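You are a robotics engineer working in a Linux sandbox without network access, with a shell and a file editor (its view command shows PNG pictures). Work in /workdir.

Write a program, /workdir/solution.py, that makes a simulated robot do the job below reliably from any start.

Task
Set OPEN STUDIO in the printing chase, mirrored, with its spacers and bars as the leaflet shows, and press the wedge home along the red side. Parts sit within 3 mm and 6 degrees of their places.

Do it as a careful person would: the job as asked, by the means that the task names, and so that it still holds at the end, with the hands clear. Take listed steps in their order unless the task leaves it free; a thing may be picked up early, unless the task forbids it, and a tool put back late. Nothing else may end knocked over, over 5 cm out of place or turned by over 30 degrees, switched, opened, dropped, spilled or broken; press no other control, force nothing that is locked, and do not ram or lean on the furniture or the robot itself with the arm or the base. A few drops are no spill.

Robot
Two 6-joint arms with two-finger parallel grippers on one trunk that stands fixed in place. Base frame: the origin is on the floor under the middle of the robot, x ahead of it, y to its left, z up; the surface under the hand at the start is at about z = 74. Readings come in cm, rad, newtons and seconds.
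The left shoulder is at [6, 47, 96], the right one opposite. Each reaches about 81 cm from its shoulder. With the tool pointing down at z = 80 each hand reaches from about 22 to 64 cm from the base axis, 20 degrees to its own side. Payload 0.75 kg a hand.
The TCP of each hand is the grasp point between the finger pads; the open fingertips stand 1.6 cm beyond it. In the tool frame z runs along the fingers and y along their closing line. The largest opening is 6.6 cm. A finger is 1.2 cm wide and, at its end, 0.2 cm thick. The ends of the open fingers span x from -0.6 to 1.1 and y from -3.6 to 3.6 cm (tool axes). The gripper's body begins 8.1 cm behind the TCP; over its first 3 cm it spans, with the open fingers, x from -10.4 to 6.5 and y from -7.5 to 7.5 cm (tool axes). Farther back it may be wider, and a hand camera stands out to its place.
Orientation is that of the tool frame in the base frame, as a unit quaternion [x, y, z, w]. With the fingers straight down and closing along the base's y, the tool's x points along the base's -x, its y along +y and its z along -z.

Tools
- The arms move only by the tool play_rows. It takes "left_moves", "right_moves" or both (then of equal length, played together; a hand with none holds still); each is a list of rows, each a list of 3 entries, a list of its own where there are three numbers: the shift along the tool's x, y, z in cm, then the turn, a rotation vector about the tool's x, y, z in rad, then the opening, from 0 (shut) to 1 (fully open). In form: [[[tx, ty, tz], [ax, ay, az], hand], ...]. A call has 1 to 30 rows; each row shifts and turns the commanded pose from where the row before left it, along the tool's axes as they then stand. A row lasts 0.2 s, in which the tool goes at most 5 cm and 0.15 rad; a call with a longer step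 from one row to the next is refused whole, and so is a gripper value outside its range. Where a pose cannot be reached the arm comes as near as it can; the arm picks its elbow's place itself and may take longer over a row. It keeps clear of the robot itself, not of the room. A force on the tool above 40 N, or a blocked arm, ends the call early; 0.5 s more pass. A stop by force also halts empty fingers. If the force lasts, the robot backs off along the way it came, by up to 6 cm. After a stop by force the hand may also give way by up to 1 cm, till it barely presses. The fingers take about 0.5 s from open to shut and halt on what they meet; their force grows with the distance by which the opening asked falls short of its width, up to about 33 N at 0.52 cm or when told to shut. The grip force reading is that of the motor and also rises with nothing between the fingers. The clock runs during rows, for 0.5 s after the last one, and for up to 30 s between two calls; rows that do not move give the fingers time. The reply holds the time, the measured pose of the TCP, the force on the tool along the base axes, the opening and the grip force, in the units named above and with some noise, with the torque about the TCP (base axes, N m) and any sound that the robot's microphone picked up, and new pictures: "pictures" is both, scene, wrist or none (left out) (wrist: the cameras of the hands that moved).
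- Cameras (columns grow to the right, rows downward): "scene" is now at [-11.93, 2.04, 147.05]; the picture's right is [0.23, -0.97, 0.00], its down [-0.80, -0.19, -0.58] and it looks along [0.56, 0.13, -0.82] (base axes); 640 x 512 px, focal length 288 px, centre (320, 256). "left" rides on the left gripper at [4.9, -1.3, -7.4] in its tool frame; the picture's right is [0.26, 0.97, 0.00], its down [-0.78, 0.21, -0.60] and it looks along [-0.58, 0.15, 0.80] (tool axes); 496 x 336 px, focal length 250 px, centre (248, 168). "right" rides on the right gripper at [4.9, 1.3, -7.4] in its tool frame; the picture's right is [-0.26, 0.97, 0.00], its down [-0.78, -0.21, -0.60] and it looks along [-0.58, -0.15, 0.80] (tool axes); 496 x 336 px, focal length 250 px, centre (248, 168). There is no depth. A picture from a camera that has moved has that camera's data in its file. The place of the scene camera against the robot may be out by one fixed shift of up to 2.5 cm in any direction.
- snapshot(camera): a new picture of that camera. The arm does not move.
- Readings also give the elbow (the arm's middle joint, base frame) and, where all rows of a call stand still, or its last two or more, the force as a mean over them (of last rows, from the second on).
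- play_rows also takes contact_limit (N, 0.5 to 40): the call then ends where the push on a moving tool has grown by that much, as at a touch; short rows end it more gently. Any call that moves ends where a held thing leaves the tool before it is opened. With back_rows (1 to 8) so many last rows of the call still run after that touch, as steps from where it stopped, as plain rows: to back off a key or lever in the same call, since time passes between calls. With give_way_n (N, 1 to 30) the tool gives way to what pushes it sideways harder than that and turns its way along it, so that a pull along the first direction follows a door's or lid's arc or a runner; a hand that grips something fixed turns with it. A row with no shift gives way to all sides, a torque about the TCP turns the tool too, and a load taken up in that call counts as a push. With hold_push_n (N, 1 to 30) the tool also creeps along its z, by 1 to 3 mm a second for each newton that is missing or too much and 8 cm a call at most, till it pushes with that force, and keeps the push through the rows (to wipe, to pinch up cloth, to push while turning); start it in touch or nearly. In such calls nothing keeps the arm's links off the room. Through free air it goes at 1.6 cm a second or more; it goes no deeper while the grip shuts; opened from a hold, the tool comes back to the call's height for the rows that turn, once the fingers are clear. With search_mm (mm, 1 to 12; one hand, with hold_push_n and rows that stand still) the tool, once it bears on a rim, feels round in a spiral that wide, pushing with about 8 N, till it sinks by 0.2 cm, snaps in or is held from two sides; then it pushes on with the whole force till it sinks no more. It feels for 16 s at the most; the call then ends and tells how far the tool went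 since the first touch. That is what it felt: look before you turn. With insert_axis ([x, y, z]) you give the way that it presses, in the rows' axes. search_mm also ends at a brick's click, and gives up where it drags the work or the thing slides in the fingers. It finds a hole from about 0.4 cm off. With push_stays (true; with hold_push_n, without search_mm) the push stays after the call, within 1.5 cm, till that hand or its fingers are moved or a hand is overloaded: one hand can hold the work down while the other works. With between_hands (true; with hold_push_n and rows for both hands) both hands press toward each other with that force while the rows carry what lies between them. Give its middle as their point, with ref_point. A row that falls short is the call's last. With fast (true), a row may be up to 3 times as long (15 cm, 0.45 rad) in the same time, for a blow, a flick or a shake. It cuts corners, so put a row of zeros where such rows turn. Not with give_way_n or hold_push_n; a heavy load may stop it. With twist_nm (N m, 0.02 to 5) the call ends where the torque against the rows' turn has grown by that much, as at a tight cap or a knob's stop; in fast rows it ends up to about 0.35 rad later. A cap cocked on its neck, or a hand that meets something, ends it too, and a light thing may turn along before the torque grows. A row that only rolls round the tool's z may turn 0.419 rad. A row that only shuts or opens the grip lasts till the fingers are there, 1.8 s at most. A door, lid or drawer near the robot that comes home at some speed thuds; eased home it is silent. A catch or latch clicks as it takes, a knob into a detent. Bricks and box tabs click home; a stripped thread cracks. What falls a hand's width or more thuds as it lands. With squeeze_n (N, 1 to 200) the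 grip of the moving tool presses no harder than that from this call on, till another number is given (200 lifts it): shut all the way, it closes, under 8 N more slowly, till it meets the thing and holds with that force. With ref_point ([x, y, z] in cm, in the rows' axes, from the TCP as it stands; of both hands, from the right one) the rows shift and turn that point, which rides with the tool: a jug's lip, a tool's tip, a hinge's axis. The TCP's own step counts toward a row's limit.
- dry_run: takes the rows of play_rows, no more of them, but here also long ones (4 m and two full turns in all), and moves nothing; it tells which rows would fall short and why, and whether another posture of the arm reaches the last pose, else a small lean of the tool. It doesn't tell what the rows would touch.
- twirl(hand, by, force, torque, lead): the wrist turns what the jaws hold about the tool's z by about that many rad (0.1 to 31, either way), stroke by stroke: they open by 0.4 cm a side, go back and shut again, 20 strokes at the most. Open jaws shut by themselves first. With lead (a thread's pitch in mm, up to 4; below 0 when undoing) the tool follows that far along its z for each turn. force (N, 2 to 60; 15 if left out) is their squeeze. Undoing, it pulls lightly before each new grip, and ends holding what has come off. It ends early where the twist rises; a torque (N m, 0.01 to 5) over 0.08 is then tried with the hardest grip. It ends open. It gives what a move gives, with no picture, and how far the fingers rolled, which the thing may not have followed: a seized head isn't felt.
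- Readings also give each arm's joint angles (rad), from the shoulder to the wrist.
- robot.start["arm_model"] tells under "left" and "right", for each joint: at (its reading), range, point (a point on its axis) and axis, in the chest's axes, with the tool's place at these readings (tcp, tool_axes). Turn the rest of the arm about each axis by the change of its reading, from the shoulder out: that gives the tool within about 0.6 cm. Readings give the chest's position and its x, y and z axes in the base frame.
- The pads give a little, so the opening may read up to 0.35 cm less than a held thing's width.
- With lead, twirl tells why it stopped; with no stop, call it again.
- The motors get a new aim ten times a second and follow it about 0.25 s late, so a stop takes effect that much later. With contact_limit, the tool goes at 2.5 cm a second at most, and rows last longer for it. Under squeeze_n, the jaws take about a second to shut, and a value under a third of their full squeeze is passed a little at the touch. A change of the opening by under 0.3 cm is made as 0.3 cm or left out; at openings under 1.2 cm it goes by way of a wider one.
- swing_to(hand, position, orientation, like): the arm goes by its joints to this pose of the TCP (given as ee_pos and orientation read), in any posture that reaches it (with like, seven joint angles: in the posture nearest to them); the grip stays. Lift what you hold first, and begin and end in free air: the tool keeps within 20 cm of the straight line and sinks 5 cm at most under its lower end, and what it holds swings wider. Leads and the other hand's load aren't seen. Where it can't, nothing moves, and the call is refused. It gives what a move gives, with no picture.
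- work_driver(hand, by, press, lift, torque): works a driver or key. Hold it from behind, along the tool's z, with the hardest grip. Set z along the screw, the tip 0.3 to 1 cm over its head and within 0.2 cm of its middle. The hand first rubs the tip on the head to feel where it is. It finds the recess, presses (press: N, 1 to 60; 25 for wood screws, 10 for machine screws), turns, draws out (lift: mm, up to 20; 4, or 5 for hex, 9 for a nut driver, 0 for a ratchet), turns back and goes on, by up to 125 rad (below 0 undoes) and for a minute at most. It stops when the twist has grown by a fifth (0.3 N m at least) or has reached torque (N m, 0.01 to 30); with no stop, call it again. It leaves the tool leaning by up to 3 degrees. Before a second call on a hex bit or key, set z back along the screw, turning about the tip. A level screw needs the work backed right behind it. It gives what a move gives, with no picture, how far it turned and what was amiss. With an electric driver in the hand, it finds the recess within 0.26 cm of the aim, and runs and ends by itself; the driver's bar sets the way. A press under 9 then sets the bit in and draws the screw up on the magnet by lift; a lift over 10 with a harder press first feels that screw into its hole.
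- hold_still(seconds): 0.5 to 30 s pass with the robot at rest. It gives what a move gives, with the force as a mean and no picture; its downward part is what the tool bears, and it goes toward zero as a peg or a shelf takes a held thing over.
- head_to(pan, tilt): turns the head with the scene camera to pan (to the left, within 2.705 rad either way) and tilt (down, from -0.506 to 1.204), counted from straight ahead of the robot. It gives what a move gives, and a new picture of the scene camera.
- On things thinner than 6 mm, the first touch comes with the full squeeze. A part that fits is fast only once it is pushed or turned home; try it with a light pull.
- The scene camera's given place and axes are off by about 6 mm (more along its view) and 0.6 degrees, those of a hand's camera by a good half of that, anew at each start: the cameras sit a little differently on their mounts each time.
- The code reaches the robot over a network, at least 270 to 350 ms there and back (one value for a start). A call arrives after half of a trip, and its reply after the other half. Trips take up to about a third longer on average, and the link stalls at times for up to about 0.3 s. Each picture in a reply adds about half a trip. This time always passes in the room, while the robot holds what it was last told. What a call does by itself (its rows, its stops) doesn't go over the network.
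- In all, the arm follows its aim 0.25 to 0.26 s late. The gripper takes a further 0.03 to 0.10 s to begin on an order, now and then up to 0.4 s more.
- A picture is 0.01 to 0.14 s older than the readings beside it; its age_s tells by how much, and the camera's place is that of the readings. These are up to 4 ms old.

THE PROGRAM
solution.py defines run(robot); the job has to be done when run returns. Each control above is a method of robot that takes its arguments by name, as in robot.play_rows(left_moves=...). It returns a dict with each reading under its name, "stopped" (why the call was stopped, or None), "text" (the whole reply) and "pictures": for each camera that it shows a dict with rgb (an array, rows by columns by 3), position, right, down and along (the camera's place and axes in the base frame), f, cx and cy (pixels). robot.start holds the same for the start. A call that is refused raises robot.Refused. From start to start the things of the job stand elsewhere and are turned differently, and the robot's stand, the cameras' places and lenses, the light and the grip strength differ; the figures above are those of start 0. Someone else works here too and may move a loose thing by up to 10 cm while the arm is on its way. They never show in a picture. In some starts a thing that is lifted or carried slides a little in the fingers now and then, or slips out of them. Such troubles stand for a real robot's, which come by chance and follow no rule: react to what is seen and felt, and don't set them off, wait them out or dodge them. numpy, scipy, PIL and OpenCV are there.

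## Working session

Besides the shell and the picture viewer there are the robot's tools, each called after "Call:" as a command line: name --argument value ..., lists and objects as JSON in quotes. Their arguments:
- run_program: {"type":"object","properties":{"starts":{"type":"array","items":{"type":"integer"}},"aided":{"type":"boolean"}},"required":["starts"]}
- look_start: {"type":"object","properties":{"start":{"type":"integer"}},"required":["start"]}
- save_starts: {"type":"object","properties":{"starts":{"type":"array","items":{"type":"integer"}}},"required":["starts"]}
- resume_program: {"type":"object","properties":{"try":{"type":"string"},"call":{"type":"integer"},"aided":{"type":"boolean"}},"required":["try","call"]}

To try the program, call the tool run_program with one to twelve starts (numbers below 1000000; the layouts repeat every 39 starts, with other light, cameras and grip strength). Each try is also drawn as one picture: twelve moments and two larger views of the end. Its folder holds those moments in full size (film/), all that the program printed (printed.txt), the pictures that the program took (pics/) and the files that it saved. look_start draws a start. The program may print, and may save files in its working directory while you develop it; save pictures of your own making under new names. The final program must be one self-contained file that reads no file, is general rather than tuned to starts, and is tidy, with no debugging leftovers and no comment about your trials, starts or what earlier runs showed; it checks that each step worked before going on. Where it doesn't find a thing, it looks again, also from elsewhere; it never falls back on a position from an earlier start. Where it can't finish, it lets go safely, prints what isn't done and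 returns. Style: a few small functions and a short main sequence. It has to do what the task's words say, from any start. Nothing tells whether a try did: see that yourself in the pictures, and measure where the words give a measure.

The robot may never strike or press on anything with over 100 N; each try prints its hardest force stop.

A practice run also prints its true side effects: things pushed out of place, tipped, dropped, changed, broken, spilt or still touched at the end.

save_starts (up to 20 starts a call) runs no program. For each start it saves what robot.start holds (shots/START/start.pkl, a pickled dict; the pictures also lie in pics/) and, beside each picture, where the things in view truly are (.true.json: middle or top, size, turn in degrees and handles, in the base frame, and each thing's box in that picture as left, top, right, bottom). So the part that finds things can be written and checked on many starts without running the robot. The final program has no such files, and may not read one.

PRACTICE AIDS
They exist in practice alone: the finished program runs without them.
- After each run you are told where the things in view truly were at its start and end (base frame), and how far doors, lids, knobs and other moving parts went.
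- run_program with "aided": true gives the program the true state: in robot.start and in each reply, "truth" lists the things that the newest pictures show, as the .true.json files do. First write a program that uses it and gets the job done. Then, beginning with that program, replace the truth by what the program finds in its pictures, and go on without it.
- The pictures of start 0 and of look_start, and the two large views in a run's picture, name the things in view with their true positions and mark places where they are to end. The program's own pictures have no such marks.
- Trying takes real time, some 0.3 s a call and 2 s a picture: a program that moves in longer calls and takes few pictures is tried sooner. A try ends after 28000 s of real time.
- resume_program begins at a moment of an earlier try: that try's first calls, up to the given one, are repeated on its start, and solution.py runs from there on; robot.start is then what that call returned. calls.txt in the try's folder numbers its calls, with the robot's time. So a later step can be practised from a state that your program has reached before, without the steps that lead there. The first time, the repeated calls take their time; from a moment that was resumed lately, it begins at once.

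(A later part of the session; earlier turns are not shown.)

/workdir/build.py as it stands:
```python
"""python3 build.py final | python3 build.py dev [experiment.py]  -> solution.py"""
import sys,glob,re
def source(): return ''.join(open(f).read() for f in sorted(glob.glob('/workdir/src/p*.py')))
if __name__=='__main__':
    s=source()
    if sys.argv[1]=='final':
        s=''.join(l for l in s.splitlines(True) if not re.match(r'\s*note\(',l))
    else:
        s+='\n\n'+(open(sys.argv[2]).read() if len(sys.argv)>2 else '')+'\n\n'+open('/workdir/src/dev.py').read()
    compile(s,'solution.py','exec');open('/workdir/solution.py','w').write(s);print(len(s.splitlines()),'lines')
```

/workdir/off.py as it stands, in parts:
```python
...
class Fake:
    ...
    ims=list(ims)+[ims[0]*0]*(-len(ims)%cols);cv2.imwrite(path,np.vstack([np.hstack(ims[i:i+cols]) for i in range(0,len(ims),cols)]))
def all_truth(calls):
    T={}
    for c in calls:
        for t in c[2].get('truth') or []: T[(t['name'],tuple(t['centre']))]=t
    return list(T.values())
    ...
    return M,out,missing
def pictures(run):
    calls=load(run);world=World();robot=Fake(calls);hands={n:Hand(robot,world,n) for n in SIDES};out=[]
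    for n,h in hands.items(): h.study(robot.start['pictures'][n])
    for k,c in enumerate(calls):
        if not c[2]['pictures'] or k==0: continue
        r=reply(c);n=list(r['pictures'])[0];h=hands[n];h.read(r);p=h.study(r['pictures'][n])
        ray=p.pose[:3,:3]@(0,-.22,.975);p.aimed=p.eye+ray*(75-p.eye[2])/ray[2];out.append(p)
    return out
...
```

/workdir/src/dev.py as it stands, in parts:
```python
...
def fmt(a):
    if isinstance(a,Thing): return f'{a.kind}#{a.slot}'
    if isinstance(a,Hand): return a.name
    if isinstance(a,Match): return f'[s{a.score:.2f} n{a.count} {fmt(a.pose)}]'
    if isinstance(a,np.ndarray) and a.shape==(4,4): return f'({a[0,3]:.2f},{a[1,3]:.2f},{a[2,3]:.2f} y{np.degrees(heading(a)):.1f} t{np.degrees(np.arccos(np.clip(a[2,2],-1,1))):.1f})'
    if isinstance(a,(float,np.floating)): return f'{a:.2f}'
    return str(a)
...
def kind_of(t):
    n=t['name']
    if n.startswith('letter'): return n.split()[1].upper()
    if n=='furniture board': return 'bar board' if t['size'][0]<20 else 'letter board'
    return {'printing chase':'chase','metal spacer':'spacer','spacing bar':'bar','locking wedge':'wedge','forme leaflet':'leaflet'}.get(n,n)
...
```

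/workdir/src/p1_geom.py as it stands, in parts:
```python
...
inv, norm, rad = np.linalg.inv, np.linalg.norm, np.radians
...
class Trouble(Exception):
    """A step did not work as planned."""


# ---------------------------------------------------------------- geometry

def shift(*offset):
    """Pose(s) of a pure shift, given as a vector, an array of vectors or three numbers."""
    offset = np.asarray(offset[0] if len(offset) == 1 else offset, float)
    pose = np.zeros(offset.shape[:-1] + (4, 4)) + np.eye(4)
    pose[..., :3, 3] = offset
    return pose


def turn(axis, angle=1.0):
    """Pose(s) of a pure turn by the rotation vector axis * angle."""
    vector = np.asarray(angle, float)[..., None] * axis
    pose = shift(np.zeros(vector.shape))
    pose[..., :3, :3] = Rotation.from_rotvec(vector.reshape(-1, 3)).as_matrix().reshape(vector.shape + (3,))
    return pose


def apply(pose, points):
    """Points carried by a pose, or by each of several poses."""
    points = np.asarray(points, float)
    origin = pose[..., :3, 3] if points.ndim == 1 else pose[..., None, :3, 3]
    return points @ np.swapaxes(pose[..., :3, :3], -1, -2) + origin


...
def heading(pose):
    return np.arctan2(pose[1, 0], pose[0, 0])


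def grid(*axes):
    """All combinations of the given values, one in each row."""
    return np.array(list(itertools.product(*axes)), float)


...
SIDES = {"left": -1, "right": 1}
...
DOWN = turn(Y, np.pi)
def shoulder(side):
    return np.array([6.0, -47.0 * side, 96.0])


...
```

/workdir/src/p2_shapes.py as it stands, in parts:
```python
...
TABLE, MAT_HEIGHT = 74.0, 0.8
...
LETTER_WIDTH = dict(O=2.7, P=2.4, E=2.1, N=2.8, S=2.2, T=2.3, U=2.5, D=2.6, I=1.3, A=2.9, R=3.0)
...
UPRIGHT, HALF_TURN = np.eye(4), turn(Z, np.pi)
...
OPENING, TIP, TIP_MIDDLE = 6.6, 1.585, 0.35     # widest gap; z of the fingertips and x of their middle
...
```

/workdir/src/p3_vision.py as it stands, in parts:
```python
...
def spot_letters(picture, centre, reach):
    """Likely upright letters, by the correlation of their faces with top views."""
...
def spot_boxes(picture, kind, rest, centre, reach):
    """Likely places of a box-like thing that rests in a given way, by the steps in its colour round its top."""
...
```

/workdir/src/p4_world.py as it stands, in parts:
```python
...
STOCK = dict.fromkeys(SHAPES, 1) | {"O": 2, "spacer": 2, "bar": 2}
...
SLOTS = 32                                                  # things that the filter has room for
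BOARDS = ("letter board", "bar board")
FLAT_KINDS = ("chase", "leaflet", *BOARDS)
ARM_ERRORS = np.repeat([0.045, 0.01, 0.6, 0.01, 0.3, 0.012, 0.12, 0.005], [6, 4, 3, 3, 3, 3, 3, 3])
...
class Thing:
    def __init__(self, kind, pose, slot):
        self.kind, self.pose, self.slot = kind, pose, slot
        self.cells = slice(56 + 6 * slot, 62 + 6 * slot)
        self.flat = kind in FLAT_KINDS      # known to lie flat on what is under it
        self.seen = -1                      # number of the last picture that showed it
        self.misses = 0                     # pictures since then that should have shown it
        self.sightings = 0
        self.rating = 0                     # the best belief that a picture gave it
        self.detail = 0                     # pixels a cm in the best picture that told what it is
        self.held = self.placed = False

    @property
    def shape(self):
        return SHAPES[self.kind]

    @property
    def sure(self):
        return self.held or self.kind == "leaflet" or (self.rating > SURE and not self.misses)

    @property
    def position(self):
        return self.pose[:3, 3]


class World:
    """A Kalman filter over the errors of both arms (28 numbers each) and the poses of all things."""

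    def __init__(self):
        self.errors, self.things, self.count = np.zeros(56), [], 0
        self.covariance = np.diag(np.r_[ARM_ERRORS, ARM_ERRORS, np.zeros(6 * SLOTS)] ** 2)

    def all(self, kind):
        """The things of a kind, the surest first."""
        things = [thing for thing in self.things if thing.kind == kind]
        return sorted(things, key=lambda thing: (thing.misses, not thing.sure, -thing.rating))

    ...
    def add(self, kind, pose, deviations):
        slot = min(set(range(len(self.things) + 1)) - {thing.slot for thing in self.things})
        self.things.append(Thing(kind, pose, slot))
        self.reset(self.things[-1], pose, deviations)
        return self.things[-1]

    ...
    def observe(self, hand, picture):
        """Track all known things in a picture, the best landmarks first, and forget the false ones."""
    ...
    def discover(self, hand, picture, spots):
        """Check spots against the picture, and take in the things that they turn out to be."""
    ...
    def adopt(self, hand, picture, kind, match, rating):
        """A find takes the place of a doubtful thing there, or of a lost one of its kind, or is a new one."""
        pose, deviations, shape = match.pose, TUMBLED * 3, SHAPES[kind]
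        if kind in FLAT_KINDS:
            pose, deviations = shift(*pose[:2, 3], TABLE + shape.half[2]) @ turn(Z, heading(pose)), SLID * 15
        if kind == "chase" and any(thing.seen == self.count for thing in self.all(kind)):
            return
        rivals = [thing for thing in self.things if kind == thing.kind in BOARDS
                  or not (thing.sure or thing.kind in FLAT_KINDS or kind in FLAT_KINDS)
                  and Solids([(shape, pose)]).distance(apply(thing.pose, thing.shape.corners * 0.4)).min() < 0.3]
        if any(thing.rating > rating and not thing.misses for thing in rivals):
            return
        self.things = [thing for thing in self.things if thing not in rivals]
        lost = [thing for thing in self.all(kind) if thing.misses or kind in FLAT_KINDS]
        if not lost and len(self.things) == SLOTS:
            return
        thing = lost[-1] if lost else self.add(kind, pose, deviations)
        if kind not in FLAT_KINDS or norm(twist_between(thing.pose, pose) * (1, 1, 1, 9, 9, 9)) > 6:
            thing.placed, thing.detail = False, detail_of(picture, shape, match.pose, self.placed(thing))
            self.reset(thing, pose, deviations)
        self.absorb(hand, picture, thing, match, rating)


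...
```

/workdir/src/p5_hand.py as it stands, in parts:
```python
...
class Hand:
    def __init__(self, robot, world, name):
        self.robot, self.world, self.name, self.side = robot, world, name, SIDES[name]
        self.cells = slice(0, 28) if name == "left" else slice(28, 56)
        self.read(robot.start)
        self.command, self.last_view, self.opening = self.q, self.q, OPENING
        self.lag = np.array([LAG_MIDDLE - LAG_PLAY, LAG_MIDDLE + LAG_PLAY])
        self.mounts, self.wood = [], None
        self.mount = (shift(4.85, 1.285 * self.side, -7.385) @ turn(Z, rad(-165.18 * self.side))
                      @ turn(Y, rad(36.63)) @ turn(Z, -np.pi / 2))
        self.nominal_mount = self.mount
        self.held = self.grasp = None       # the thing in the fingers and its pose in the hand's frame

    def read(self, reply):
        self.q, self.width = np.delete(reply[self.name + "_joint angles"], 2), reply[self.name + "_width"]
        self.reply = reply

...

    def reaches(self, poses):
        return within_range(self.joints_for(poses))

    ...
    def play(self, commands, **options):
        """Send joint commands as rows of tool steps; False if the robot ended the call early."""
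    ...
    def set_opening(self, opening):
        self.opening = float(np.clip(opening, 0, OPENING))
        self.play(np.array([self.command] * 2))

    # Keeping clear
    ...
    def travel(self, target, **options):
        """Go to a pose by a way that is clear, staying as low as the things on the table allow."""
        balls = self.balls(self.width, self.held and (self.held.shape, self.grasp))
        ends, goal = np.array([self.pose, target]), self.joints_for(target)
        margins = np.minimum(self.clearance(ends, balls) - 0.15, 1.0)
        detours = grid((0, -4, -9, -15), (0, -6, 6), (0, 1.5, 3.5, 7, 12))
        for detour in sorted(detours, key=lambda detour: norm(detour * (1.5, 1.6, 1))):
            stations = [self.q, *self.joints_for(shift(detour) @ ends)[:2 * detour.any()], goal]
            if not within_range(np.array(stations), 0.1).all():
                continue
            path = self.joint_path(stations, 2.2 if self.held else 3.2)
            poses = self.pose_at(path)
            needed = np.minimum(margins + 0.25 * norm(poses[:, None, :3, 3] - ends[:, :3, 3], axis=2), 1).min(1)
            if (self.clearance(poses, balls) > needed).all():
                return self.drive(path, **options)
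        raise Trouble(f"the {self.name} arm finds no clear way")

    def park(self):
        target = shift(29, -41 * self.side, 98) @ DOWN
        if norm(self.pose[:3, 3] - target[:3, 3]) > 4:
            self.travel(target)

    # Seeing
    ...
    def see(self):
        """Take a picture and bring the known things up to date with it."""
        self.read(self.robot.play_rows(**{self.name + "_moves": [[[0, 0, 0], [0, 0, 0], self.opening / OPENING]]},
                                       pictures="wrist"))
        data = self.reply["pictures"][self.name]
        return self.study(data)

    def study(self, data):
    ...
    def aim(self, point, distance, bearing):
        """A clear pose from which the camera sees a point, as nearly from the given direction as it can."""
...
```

View /workdir/v/a.png

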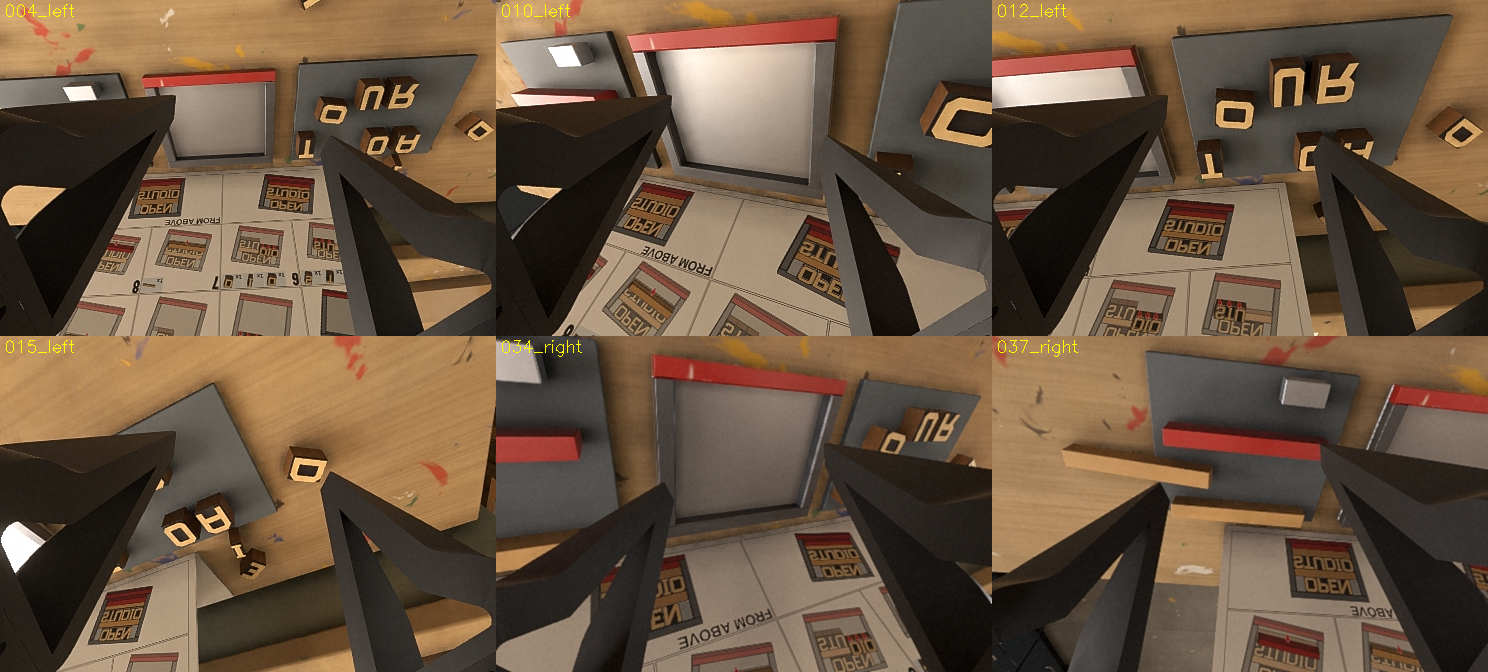

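```bash
cd /workdir
cat > src/p6_survey.py <<'E'


# ---------------------------------------------------------------- finding the things

LETTERS = tuple("OPENSTUDI")
PARTS = ("spacer", "bar", "wedge")
TOPPLED = [turn(axis, angle) for axis in (Y, X) for angle in (np.pi / 2, -np.pi / 2)] + [turn(Y, np.pi)]


def look(world, point, distance, bearing=(-0.3, 0, 1), hands=None):
    """Have the nearest hand that can do so take a picture of a point; gives the hand and the picture."""
    point = np.array(point, float)
    for hand in hands or sorted(world.hands, key=lambda hand: norm(point - shoulder(hand.side)) - 12 * hand.out):
        pose = hand.aim(point, distance, np.array(bearing, float))
        if pose is not None:
            hand.make_way()
            hand.set_opening(0 if hand.held else OPENING)
            try:
                hand.travel(pose)
            except NoWay:
                continue
            return hand, hand.see()
    return None, None


def scan(hand, picture, centre, kinds, toppled=False):
    """Take in all things of the given kinds that show round a point of a picture."""
    world = hand.world
    if any(kind in LETTER_WIDTH for kind in kinds):
        world.discover(hand, picture, spot_letters(picture, centre, 16))
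    for kind in kinds:
        rests = TOPPLED * toppled if kind in LETTER_WIDTH else [UPRIGHT]
        rests = rests + {"wedge": TOPPLED[2:3], "spacer": TOPPLED[2:3] * toppled}.get(kind, [])
        for rest in rests * (world.lacks(kind) or kind in FLAT_KINDS):
            world.discover(hand, picture, spot_boxes(picture, kind, rest, centre, 26 if kind in FLAT_KINDS else 18))


def find_chase(world, hand, around):
    """Find the chase from high up, so that this hand learns where it is in relation to it."""
    for offset in sorted(grid((0, -9, 7), (0, -12, 12), (0,)), key=norm):
        _, picture = look(world, around + offset, 36, (-0.45, -0.1 * hand.side, 1), [hand])
        if picture and not world.shown("chase"):
            scan(hand, picture, around + offset, ["chase"])
            world.observe(hand, picture)
        if picture and world.shown("chase"):
            return world.chase
    raise Trouble(f"the {hand.name} hand does not find the chase")


def search(world, kinds, around):
    """Look over the table, from a place outward and from several sides, till none of the kinds is lacking."""
    sweeps = (((0, 0), (-0.3, 0, 1)), ((6, 6), (-0.1, 0.5, 1)), ((0, 6), (-0.1, -0.5, 1)), ((6, 0), (0.2, 0, 1)))
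    stations = [(norm(point - around) + 14 * k, point, bearing, k > 0) for k, (offset, bearing) in enumerate(sweeps)
                for point in world.home[:3, 3] + grid(range(-17, 15, 10), range(-36, 48, 12), (0,)) + (*offset, 0)]
    stations = [(0, around, (-0.3, 0, 1), False)] + sorted(stations, key=lambda station: station[0])
    for _, point, bearing, toppled in stations[:60]:
        hand, picture = look(world, point, 24, bearing)
        if picture:
            scan(hand, picture, point, kinds, toppled)
        for thing in world.things[:]:
            if thing.kind in kinds and world.lacks(thing.kind) and not (thing.sure or thing.misses or thing.inspected):
                thing.inspected = True
                look(world, thing.position, 12 + 1.5 * thing.shape.radius, bearing)
        if not any(world.lacks(kind) for kind in kinds):
            return
    raise Trouble("not found: " + ", ".join(kind for kind in kinds if world.lacks(kind)))


def survey(world):
    """Find the chase with both hands, then the boards beside it and everything that goes into it."""
    for hand, board, kinds in zip(world.hands, BOARDS, (LETTERS, PARTS)):
        chase = find_chase(world, hand, np.array([49, 4 - 4 * hand.side, TABLE]))
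        if not world.all("leaflet"):
            behind = shift(chase.position + (15, 0, 14)) @ turn(Z, -np.pi / 2)
            world.add("leaflet", behind, [2.5, 2.5, 0.01, 0.001, 0.001, 0.04])
        middle = chase.position - 21 * hand.side * Y
        for point, distance in ((middle - 2 * X, 34), (chase.position, 24), (middle - 2 * X, 27)):
            _, picture = look(world, point, distance, (-0.45, -0.2 * hand.side, 1), [hand])
            if picture and not any(thing.sure for thing in world.all(board)):
                scan(hand, picture, middle, [board])
        world.home = chase.pose
        search(world, kinds, middle)
E
python3 - <<'E'
import re
p='/workdir/src/p1_geom.py';s=open(p).read()
s=s.replace('''    """A step did not work as planned."""
''','''    """A step did not work as planned."""


class NoWay(Trouble):
    """An arm has not moved, for want of a clear way."""
''');open(p,'w').write(s)
p='/workdir/src/p4_world.py';s=open(p).read()
s=s.replace("self.held = self.placed = False","self.held = self.placed = self.inspected = False")
s=s.replace('''    def __init__(self):
        self.errors, self.things, self.count = np.zeros(56), [], 0
        self.covariance = np.diag(np.r_[ARM_ERRORS, ARM_ERRORS, np.zeros(6 * SLOTS)] ** 2)
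''','''    def __init__(self, robot):
        self.errors, self.things, self.count = np.zeros(56), [], 0
        self.covariance = np.diag(np.r_[ARM_ERRORS, ARM_ERRORS, np.zeros(6 * SLOTS)] ** 2)
        self.home = None                    # where the chase stood
        self.hands = [Hand(robot, self, name) for name in SIDES]

    @property
    def chase(self):
        return self.all("chase")[0]

    def lacks(self, kind):
        return sum(thing.sure for thing in self.all(kind)) < STOCK[kind]

    def shown(self, kind):
        """Whether the last picture showed a thing of this kind."""
        return any(thing.seen == self.count for thing in self.all(kind))
''')
s=s.replace('''if kind == "chase" and any(thing.seen == self.count for thing in self.all(kind)):''','''if kind == "chase" and self.shown(kind):''')
open(p,'w').write(s)
p='/workdir/src/p5_hand.py';s=open(p).read()
s=s.replace('''        raise Trouble(f"the {self.name} arm finds no clear way")

    def park(self):
        target = shift(29, -41 * self.side, 98) @ DOWN
        if norm(self.pose[:3, 3] - target[:3, 3]) > 4:
            self.travel(target)
''','''        raise NoWay(f"the {self.name} arm finds no clear way")

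    def park(self):
        if self.out:
            self.travel(shift(29, -41 * self.side, 98) @ DOWN)
            self.out = False

    def make_way(self):
        """Get the other hand out of this one's way."""
        self.other.park()
        self.out = True
''')
s=s.replace('''    def reaches(self, poses):''','''    @property
    def other(self):
        return self.world.hands[self.name == "left"]

    def reaches(self, poses):''')
s=s.replace('''        self.held = self.grasp = None       # the thing in the fingers and its pose in the hand's frame
''','''        self.held = self.grasp = None       # the thing in the fingers and its pose in the hand's frame
        self.out = True                     # not parked
''')
s=s.replace('''        self.opening = float(np.clip(opening, 0, OPENING))
        self.play(np.array([self.command] * 2))
''','''        before, self.opening = self.opening, float(np.clip(opening, 0, OPENING))
        if self.opening != before:
            self.play(np.array([self.command] * 2))
''')
open(p,'w').write(s)
E
cat > e8.py <<'E'
def report(world):
    T={}
    for c in DEV['calls']:
        for t in c[2].get('truth') or []: T[(t['name'],tuple(t['centre']))]=t
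    return T
def run(robot):
    world=World(robot);DEV['world']=world
    for h in world.hands: h.study(robot.start['pictures'][h.name])
    try: survey(world)
    finally: compare_now(world,robot.calls)
E
cat >> src/dev.py <<'E'
def all_truth(calls):
    T={}
    for c in calls:
        for t in c[2].get('truth') or []: T[(t['name'],tuple(t['centre']))]=t
    return list(T.values())
def compare(world,truth):
    """rigid-align estimates with truth"""
    pairs=[]
    for th in world.things:
        c=[t for t in truth if kind_of(t)==th.kind]
        if c: pairs.append((th,min(c,key=lambda t:norm(np.array(t['centre'])-th.position))))
    A=np.array([th.position for th,t in pairs if th.kind!='leaflet']);B=np.array([t['centre'] for th,t in pairs if th.kind!='leaflet'])
    w=np.ones(len(A))
    for _ in range(4):
        a,b=np.average(A,0,w),np.average(B,0,w);H=((A-a)[:,:2]*w[:,None]).T@(B-b)[:,:2];ang=np.arctan2(H[0,1]-H[1,0],H[0,0]+H[1,1])
        M=shift(b[0],b[1],0)@turn(Z,ang)@shift(-a[0],-a[1],0);w=1/(1+(norm(apply(M,A)-B,axis=1)/.3)**2)
    out=[]
    for th,t in pairs:
        P=M@th.pose;e=P[:3,3]-t['centre'];per=180 if len(th.shape.alike)>1 else 360
        dy=(np.degrees(heading(P))-t['yaw']+per/2)%per-per/2;tilt=np.degrees(np.arccos(np.clip(P[2,2],-1,1)));tilt=min(tilt,180-tilt) if th.kind in('spacer','bar') else tilt
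        dt=tilt-t['tilt'];dt=(dt+45)%90-45 if th.kind=='bar' else dt
        out.append((th,e,dy,dt))
    return M,out,[kind_of(t) for t in truth if not any(t is u for _,u in pairs)]
def compare_now(world,calls):
    truth=all_truth(calls)
    if not truth: return
    M,out,missing=compare(world,truth);print(fmt(M),'missing',missing,[k for k in FLAT_KINDS+('A','R') if not world.all(k)],'rms',np.round(np.sqrt(np.median([e**2 for _,e,_,_ in out],0)),2))
    for th,e,dy,dt in out:
        if norm(e)>.8 or (th.kind!='spacer' and (abs(dy)>6 or abs(dt)>8)) or th.misses: print('   ',fmt(th),np.round(e,2),f'{dy:.1f} {dt:.1f} flat{th.flat:d} m{th.misses} s{th.sightings} d{th.detail:.1f} r{th.rating:.2f}')
E
python3 - <<'E'
p='/workdir/off.py';s=open(p).read()
a=s.index('def all_truth');b=s.index('def pictures(')
s=s[:a]+s[b:]
s=s.replace("world=World();robot=Fake(calls);hands={n:Hand(robot,world,n) for n in SIDES}","robot=Fake(calls);world=World(robot);hands={h.name:h for h in world.hands}")
open(p,'w').write(s)
E
cat > e8.py <<'E'
def run(robot):
    world=World(robot)
    for h in world.hands: h.study(robot.start['pictures'][h.name])
    try: survey(world)
    finally: compare_now(world,robot.calls)
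E
python3 build.py dev e8.py
```

```text
1323 lines
```

Call:
run_program --starts '[7,16,22,25,35,3]' --aided true

```text
start 7: the program ran to its end; ended at 128 s after 40 calls; force stops 0; side effects: none; picture: runs/014_start7/film.png
truly, at the start (base frame, cm): printing chase middle [52.3, 10.0, 74.8], turned -88.0 degrees; metal spacer middle [46.2, -6.7, 75.6], turned 0.0 degrees; letter o block middle [65.8, 35.5, 75.2], turned 5.0 degrees; letter p block middle [38.1, 14.5, 75.2], turned -47.0 degrees; letter e block middle [55.9, 25.5, 76.0], turned -90.0 degrees; letter n block middle [44.4, 45.9, 75.2], turned 53.0 degrees; metal spacer middle [46.6, -17.9, 75.6], turned -97.0 degrees; spacing bar middle [58.4, -10.7, 75.6], turned -90.0 degrees; letter s block middle [48.5, 36.7, 76.0], turned -90.0 degrees; letter t block middle [55.9, 21.9, 76.0], turned -90.0 degrees; letter u block middle [42.7, 28.3, 75.6], turned -120.0 degrees; letter d block middle [35.3, 39.1, 75.2], turned 120.0 degrees; letter i block middle [52.5, 29.5, 76.0], turned 179.0 degrees; letter o block middle [48.5, 25.5, 76.0], turned -90.0 degrees; spacing bar middle [60.2, -20.3, 74.8], turned 1.0 degrees; locking wedge middle [50.3, -10.7, 76.1], turned -90.0 degrees
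truly, at the end (base frame, cm): printing chase middle [52.3, 10.0, 74.8], turned -88.0 degrees; letter o block middle [65.8, 35.5, 75.2], turned 5.0 degrees; letter p block middle [38.1, 14.5, 75.2], turned -47.0 degrees; letter e block middle [55.9, 25.5, 76.0], turned -90.0 degrees; letter n block middle [44.4, 45.9, 75.2], turned 53.0 degrees; metal spacer middle [46.6, -17.9, 75.6], turned -97.0 degrees; spacing bar middle [58.4, -10.7, 75.6], turned -90.0 degrees; letter s block middle [48.5, 36.7, 76.0], turned -90.0 degrees; letter t block middle [55.9, 21.9, 76.0], turned -90.0 degrees; letter u block middle [42.7, 28.3, 75.6], turned -120.0 degrees; letter d block middle [35.3, 39.1, 75.2], turned 120.0 degrees; letter i block middle [52.5, 29.5, 76.0], turned 179.0 degrees; letter o block middle [48.5, 25.5, 76.0], turned -90.0 degrees; spacing bar middle [60.2, -20.3, 74.8], turned 1.0 degrees; forme leaflet middle [67.2, 9.0, 88.8], turned -90.0 degrees; furniture board middle [52.2, -10.7, 74.4], turned -90.0 degrees
(-0.55,0.06,0.00 y0.1 t0.0) missing ['spacer', 'spacer', 'bar', 'bar', 'wedge'] [] rms [0.01 0.02 0.05]
Traceback (most recent call last):
  File "solution.py", line 1290, in run
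    try: _run(rec)
         ~~~~^^^^^
  File "solution.py", line 1254, in run
    try: survey(world)
         ~~~~~~^^^^^^^
  File "solution.py", line 1246, in survey
    scan(hand, picture, middle, [board])
    ~~~~^^^^^^^^^^^^^^^^^^^^^^^^^^^^^^^^
  File "solution.py", line 1200, in scan
    for rest in rests * (world.lacks(kind) or kind in FLAT_KINDS):
                ~~~~~~^~~~~~~~~~~~~~~~~~~~~~~~~~~~~~~~~~~~~~~~~~~
TypeError: can't multiply sequence by non-int of type 'numpy.bool'

calls 41 pics 19 real 101s cpu 17s clock 128

start 16: the program ran to its end; ended at 37 s after 12 calls; force stops 0; side effects: none; picture: runs/014_start16/film.png
truly, at the start (base frame, cm): printing chase middle [57.3, 7.7, 74.8], turned -91.0 degrees; metal spacer middle [47.3, -5.7, 74.9], turned 166.0 degrees; letter o block middle [60.9, 32.0, 76.0], turned -90.0 degrees; letter p block middle [43.2, 18.6, 75.2], turned 180.0 degrees; letter e block middle [60.9, 25.5, 76.0], turned -90.0 degrees; letter n block middle [50.0, 37.6, 76.0], turned 177.0 degrees; metal spacer middle [56.6, -14.4, 75.6], turned 150.0 degrees; spacing bar middle [63.4, -10.7, 75.6], turned -90.0 degrees; letter s block middle [41.5, 31.5, 75.2], turned 3.0 degrees; letter t block middle [58.1, 21.6, 76.0], turned 92.0 degrees; letter u block middle [47.7, 25.7, 75.5], turned 36.0 degrees; letter d block middle [42.6, 44.9, 75.2], turned 136.0 degrees; letter i block middle [70.6, 34.8, 75.2], turned 12.0 degrees; letter o block middle [53.5, 25.5, 76.0], turned -90.0 degrees; spacing bar middle [63.2, -21.7, 74.8], turned 174.0 degrees; locking wedge middle [44.5, -19.7, 74.7], turned -113.0 degrees
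truly, at the end (base frame, cm): printing chase middle [57.3, 7.7, 74.8], turned -91.0 degrees; metal spacer middle [47.3, -5.7, 74.9], turned 166.0 degrees; letter o block middle [60.9, 32.0, 76.0], turned -90.0 degrees; letter p block middle [43.2, 18.6, 75.2], turned 180.0 degrees; letter e block middle [60.9, 25.5, 76.0], turned -90.0 degrees; letter n block middle [50.0, 37.6, 76.0], turned 177.0 degrees; metal spacer middle [56.6, -14.4, 75.6], turned 150.0 degrees; spacing bar middle [63.4, -10.7, 75.6], turned -90.0 degrees; letter s block middle [41.5, 31.5, 75.2], turned 3.0 degrees; letter t block middle [58.1, 21.6, 76.0], turned 92.0 degrees; letter u block middle [47.7, 25.7, 75.5], turned 36.0 degrees; letter d block middle [42.6, 44.9, 75.2], turned 136.0 degrees; letter o block middle [53.5, 25.5, 76.0], turned -90.0 degrees; spacing bar middle [63.2, -21.7, 74.8], turned 174.0 degrees; locking wedge middle [44.5, -19.7, 74.7], turned -113.0 degrees; letter r block middle [53.5, 33.0, 76.0], turned -90.0 degrees
(-0.97,-0.00,0.00 y1.0 t0.0) missing ['spacer', 'N', 'spacer', 'bar', 'S', 'U', 'D', 'I', 'bar', 'wedge'] ['bar board', 'A'] rms [0.05 0.12 0.13]
    R#6 [ 0.01  0.22 -0.09] 0.6 10.7 flat0 m0 s1 d8.9 r0.92
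    T#8 [-10.13   4.3   -0.83] 124.4 3.3 flat0 m0 s1 d10.4 r0.79
Traceback (most recent call last):
  File "solution.py", line 1290, in run
    try: _run(rec)
         ~~~~^^^^^
  File "solution.py", line 1254, in run
    try: survey(world)
         ~~~~~~^^^^^^^
  File "solution.py", line 1248, in survey
    search(world, kinds, middle)
    ~~~~~~^^^^^^^^^^^^^^^^^^^^^^
  File "solution.py", line 1225, in search
    scan(hand, picture, point, kinds, toppled)
    ~~~~^^^^^^^^^^^^^^^^^^^^^^^^^^^^^^^^^^^^^^
  File "solution.py", line 1200, in scan
    for rest in rests * (world.lacks(kind) or kind in FLAT_KINDS):
                ~~~~~~^~~~~~~~~~~~~~~~~~~~~~~~~~~~~~~~~~~~~~~~~~~
TypeError: can't multiply sequence by non-int of type 'numpy.bool'

calls 13 pics 6 real 26s cpu 2s clock 36

start 22: the program ran to its end; ended at 34 s after 11 calls; force stops 0; side effects: none; picture: runs/014_start22/film.png
truly, at the start (base frame, cm): printing chase middle [52.2, 4.0, 74.8], turned -90.0 degrees; metal spacer middle [46.1, -9.2, 75.6], turned -123.0 degrees; letter o block middle [55.9, 27.0, 76.0], turned -90.0 degrees; letter p block middle [36.1, 17.3, 75.2], turned -1.0 degrees; letter e block middle [65.8, 30.2, 75.2], turned -170.0 degrees; letter n block middle [46.5, 40.8, 75.2], turned -138.0 degrees; metal spacer middle [45.6, -25.5, 74.8], turned -79.0 degrees; spacing bar middle [58.4, -15.7, 75.6], turned -90.0 degrees; letter s block middle [37.2, 27.0, 75.2], turned 116.0 degrees; letter t block middle [55.9, 16.9, 76.0], turned -90.0 degrees; letter u block middle [48.5, 24.2, 76.0], turned -90.0 degrees; letter d block middle [40.4, 39.7, 75.2], turned -44.0 degrees; letter i block middle [61.9, 32.6, 74.6], turned -121.0 degrees; letter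 o block middle [42.2, 19.2, 75.2], turned 3.0 degrees; spacing bar middle [54.3, -15.7, 75.6], turned -90.0 degrees; locking wedge middle [50.3, -15.7, 76.1], turned -90.0 degrees
truly, at the end (base frame, cm): printing chase middle [52.2, 4.0, 74.8], turned -90.0 degrees; metal spacer middle [46.1, -9.2, 75.6], turned -123.0 degrees; letter o block middle [55.9, 27.0, 76.0], turned -90.0 degrees; letter p block middle [36.1, 17.3, 75.2], turned -1.0 degrees; letter e block middle [65.8, 30.2, 75.2], turned -170.0 degrees; letter n block middle [46.5, 40.8, 75.2], turned -138.0 degrees; metal spacer middle [45.6, -25.5, 74.8], turned -79.0 degrees; spacing bar middle [58.4, -15.7, 75.6], turned -90.0 degrees; letter s block middle [37.2, 27.0, 75.2], turned 116.0 degrees; letter t block middle [55.9, 16.9, 76.0], turned -90.0 degrees; letter u block middle [48.5, 24.2, 76.0], turned -90.0 degrees; letter d block middle [40.4, 39.7, 75.2], turned -44.0 degrees; letter i block middle [61.9, 32.6, 74.6], turned -121.0 degrees; letter o block middle [42.2, 19.2, 75.2], turned 3.0 degrees; spacing bar middle [54.3, -15.7, 75.6], turned -90.0 degrees; locking wedge middle [50.3, -15.7, 76.1], turned -90.0 degrees
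(0.87,0.01,0.00 y0.7 t0.0) missing ['spacer', 'P', 'N', 'spacer', 'bar', 'S', 'D', 'I', 'O', 'bar', 'wedge'] ['bar board'] rms [0.08 0.16 0.14]
    O#7 [-0.08  0.18  0.22] 0.6 8.7 flat0 m0 s1 d9.1 r0.91
Traceback (most recent call last):
  File "solution.py", line 1290, in run
    try: _run(rec)
         ~~~~^^^^^
  File "solution.py", line 1254, in run
    try: survey(world)
         ~~~~~~^^^^^^^
  File "solution.py", line 1248, in survey
    search(world, kinds, middle)
    ~~~~~~^^^^^^^^^^^^^^^^^^^^^^
  File "solution.py", line 1225, in search
    scan(hand, picture, point, kinds, toppled)
    ~~~~^^^^^^^^^^^^^^^^^^^^^^^^^^^^^^^^^^^^^^
  File "solution.py", line 1200, in scan
    for rest in rests * (world.lacks(kind) or kind in FLAT_KINDS):
                ~~~~~~^~~~~~~~~~~~~~~~~~~~~~~~~~~~~~~~~~~~~~~~~~~
TypeError: can't multiply sequence by non-int of type 'numpy.bool'

calls 12 pics 6 real 25s cpu 2s clock 34

start 25: the program ran to its end; ended at 133 s after 45 calls; force stops 0; side effects: none; picture: runs/014_start25/film.png
truly, at the start (base frame, cm): printing chase middle [52.2, 4.0, 74.8], turned -90.0 degrees; metal spacer middle [45.5, -9.3, 75.6], turned -91.0 degrees; letter o block middle [56.8, 24.4, 76.0], turned 93.0 degrees; letter p block middle [37.5, 10.2, 75.2], turned -98.0 degrees; letter e block middle [55.9, 20.5, 76.0], turned -90.0 degrees; letter n block middle [46.8, 43.3, 75.2], turned 146.0 degrees; metal spacer middle [43.9, -25.1, 74.8], turned -113.0 degrees; spacing bar middle [56.3, -25.5, 74.8], turned -1.0 degrees; letter s block middle [33.1, 20.0, 75.2], turned 106.0 degrees; letter t block middle [55.9, 16.9, 76.0], turned -90.0 degrees; letter u block middle [48.5, 24.2, 76.0], turned -90.0 degrees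; letter d block middle [48.3, 35.3, 76.0], turned -90.0 degrees; letter i block middle [67.1, 33.2, 75.2], turned 117.0 degrees; letter o block middle [42.4, 21.1, 75.2], turned -87.0 degrees; spacing bar middle [54.3, -15.7, 75.6], turned -90.0 degrees; locking wedge middle [50.3, -15.7, 76.1], turned -90.0 degrees
truly, at the end (base frame, cm): printing chase middle [52.2, 4.0, 74.8], turned -90.0 degrees; metal spacer middle [45.5, -9.3, 75.6], turned -91.0 degrees; letter o block middle [56.8, 24.4, 76.0], turned 93.0 degrees; letter p block middle [37.5, 10.2, 75.2], turned -98.0 degrees; letter e block middle [55.9, 20.5, 76.0], turned -90.0 degrees; letter n block middle [46.8, 43.3, 75.2], turned 146.0 degrees; metal spacer middle [43.9, -25.1, 74.8], turned -113.0 degrees; spacing bar middle [56.3, -25.5, 74.8], turned -1.0 degrees; letter s block middle [33.1, 20.0, 75.2], turned 106.0 degrees; letter t block middle [55.9, 16.9, 76.0], turned -90.0 degrees; letter u block middle [48.5, 24.2, 76.0], turned -90.0 degrees; letter d block middle [48.3, 35.3, 76.0], turned -90.0 degrees; letter i block middle [67.1, 33.2, 75.2], turned 117.0 degrees; letter o block middle [42.4, 21.1, 75.2], turned -87.0 degrees; spacing bar middle [54.3, -15.7, 75.6], turned -90.0 degrees; locking wedge middle [50.3, -15.7, 76.1], turned -90.0 degrees
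(-0.35,-0.31,0.00 y0.6 t0.0) missing [] [] rms [0.02 0.14 0.05]
    spacer#21 [ 2.87  6.99 -0.23] 0.1 5.0 flat0 m0 s1 d3.1 r0.78
calls 46 pics 21 real 103s cpu 15s clock 133

start 35: the program ran to its end; ended at 33 s after 11 calls; force stops 0; side effects: none; picture: runs/014_start35/film.png
truly, at the start (base frame, cm): printing chase middle [52.6, 4.9, 74.8], turned -91.0 degrees; metal spacer middle [46.1, -7.7, 75.6], turned -31.0 degrees; letter o block middle [65.8, 27.0, 75.2], turned 86.0 degrees; letter p block middle [36.9, 17.5, 75.2], turned 71.0 degrees; letter e block middle [55.9, 20.5, 76.0], turned -90.0 degrees; letter n block middle [42.8, 32.3, 75.6], turned 105.0 degrees; metal spacer middle [48.9, -25.4, 74.8], turned -87.0 degrees; spacing bar middle [58.4, -15.7, 75.6], turned -90.0 degrees; letter s block middle [48.5, 31.7, 76.0], turned -90.0 degrees; letter t block middle [55.9, 16.8, 76.0], turned -90.0 degrees; letter u block middle [42.9, 19.7, 75.6], turned 77.0 degrees; letter d block middle [55.6, 42.0, 75.2], turned -4.0 degrees; letter i block middle [66.6, 33.3, 75.2], turned -55.0 degrees; letter o block middle [48.5, 20.5, 76.0], turned -90.0 degrees; spacing bar middle [53.9, -12.5, 75.6], turned -84.0 degrees; locking wedge middle [39.8, -22.1, 74.7], turned 65.0 degrees
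truly, at the end (base frame, cm): printing chase middle [52.6, 4.9, 74.8], turned -91.0 degrees; metal spacer middle [46.1, -7.7, 75.6], turned -31.0 degrees; letter o block middle [65.8, 27.0, 75.2], turned 86.0 degrees; letter p block middle [36.9, 17.5, 75.2], turned 71.0 degrees; letter e block middle [55.9, 20.5, 76.0], turned -90.0 degrees; letter n block middle [42.8, 32.3, 75.6], turned 105.0 degrees; metal spacer middle [48.9, -25.4, 74.8], turned -87.0 degrees; spacing bar middle [58.4, -15.7, 75.6], turned -90.0 degrees; letter s block middle [48.5, 31.7, 76.0], turned -90.0 degrees; letter t block middle [55.9, 16.8, 76.0], turned -90.0 degrees; letter u block middle [42.9, 19.7, 75.6], turned 77.0 degrees; letter d block middle [55.6, 42.0, 75.2], turned -4.0 degrees; letter i block middle [66.6, 33.3, 75.2], turned -55.0 degrees; letter o block middle [48.5, 20.5, 76.0], turned -90.0 degrees; spacing bar middle [53.9, -12.5, 75.6], turned -84.0 degrees; locking wedge middle [39.8, -22.1, 74.7], turned 65.0 degrees
(-0.15,0.21,0.00 y1.0 t0.0) missing ['spacer', 'O', 'P', 'spacer', 'bar', 'U', 'I', 'O', 'bar', 'wedge'] ['bar board'] rms [0.07 0.11 0.32]
Traceback (most recent call last):
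  File "solution.py", line 1290, in run
    try: _run(rec)
         ~~~~^^^^^
  File "solution.py", line 1254, in run
    try: survey(world)
         ~~~~~~^^^^^^^
  File "solution.py", line 1248, in survey
    search(world, kinds, middle)
    ~~~~~~^^^^^^^^^^^^^^^^^^^^^^
  File "solution.py", line 1225, in search
    scan(hand, picture, point, kinds, toppled)
    ~~~~^^^^^^^^^^^^^^^^^^^^^^^^^^^^^^^^^^^^^^
  File "solution.py", line 1200, in scan
    for rest in rests * (world.lacks(kind) or kind in FLAT_KINDS):
                ~~~~~~^~~~~~~~~~~~~~~~~~~~~~~~~~~~~~~~~~~~~~~~~~~
TypeError: can't multiply sequence by non-int of type 'numpy.bool'

calls 12 pics 6 real 25s cpu 2s clock 33

start 3: the program ran to its end; ended at 45 s after 16 calls; force stops 0; side effects: none; picture: runs/014_start3/film.png
truly, at the start (base frame, cm): printing chase middle [52.2, -6.0, 74.8], turned -90.0 degrees; metal spacer middle [42.2, -22.9, 74.9], turned -157.0 degrees; letter o block middle [67.0, 21.1, 75.2], turned -150.0 degrees; letter p block middle [48.5, 6.9, 76.0], turned -90.0 degrees; letter e block middle [55.9, 16.3, 76.0], turned 57.0 degrees; letter n block middle [35.1, 22.7, 75.2], turned -59.0 degrees; metal spacer middle [45.7, -26.9, 75.6], turned -98.0 degrees; spacing bar middle [58.4, -25.7, 75.6], turned -90.0 degrees; letter s block middle [33.8, 13.2, 75.2], turned 13.0 degrees; letter t block middle [55.9, 6.8, 76.0], turned -90.0 degrees; letter u block middle [48.5, 14.2, 76.0], turned -90.0 degrees; letter d block middle [38.6, 31.7, 75.2], turned -148.0 degrees; letter i block middle [61.5, 22.5, 75.2], turned 45.0 degrees; letter o block middle [48.5, 10.5, 76.0], turned -90.0 degrees; spacing bar middle [54.3, -25.7, 75.6], turned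 -90.0 degrees; locking wedge middle [50.3, -25.7, 76.1], turned -90.0 degrees
truly, at the end (base frame, cm): printing chase middle [52.2, -6.0, 74.8], turned -90.0 degrees; metal spacer middle [42.2, -22.9, 74.9], turned -157.0 degrees; letter o block middle [67.0, 21.1, 75.2], turned -150.0 degrees; letter p block middle [48.5, 6.9, 76.0], turned -90.0 degrees; letter e block middle [55.9, 16.3, 76.0], turned 57.0 degrees; letter n block middle [35.1, 22.7, 75.2], turned -59.0 degrees; metal spacer middle [45.7, -26.9, 75.6], turned -98.0 degrees; spacing bar middle [58.4, -25.7, 75.6], turned -90.0 degrees; letter s block middle [33.8, 13.2, 75.2], turned 13.0 degrees; letter t block middle [55.9, 6.8, 76.0], turned -90.0 degrees; letter u block middle [48.5, 14.2, 76.0], turned -90.0 degrees; letter d block middle [38.6, 31.7, 75.2], turned -148.0 degrees; letter i block middle [61.5, 22.5, 75.2], turned 45.0 degrees; letter o block middle [48.5, 10.5, 76.0], turned -90.0 degrees; spacing bar middle [54.3, -25.7, 75.6], turned -90.0 degrees; locking wedge middle [50.3, -25.7, 76.1], turned -90.0 degrees
(-1.25,0.28,0.00 y0.5 t0.0) missing ['spacer', 'O', 'spacer', 'bar', 'S', 'D', 'bar', 'wedge', 'type board'] ['bar board'] rms [0.1  0.09 0.18]
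    U#11 [-0.49 -0.37  1.15] -0.4 25.1 flat0 m0 s1 d11.3 r0.79
Traceback (most recent call last):
  File "solution.py", line 1290, in run
    try: _run(rec)
         ~~~~^^^^^
  File "solution.py", line 1254, in run
    try: survey(world)
         ~~~~~~^^^^^^^
  File "solution.py", line 1248, in survey
    search(world, kinds, middle)
    ~~~~~~^^^^^^^^^^^^^^^^^^^^^^
  File "solution.py", line 1225, in search
    scan(hand, picture, point, kinds, toppled)
    ~~~~^^^^^^^^^^^^^^^^^^^^^^^^^^^^^^^^^^^^^^
  File "solution.py", line 1200, in scan
    for rest in rests * (world.lacks(kind) or kind in FLAT_KINDS):
                ~~~~~~^~~~~~~~~~~~~~~~~~~~~~~~~~~~~~~~~~~~~~~~~~~
TypeError: can't multiply sequence by non-int of type 'numpy.bool'

calls 17 pics 8 real 32s cpu 3s clock 44
```

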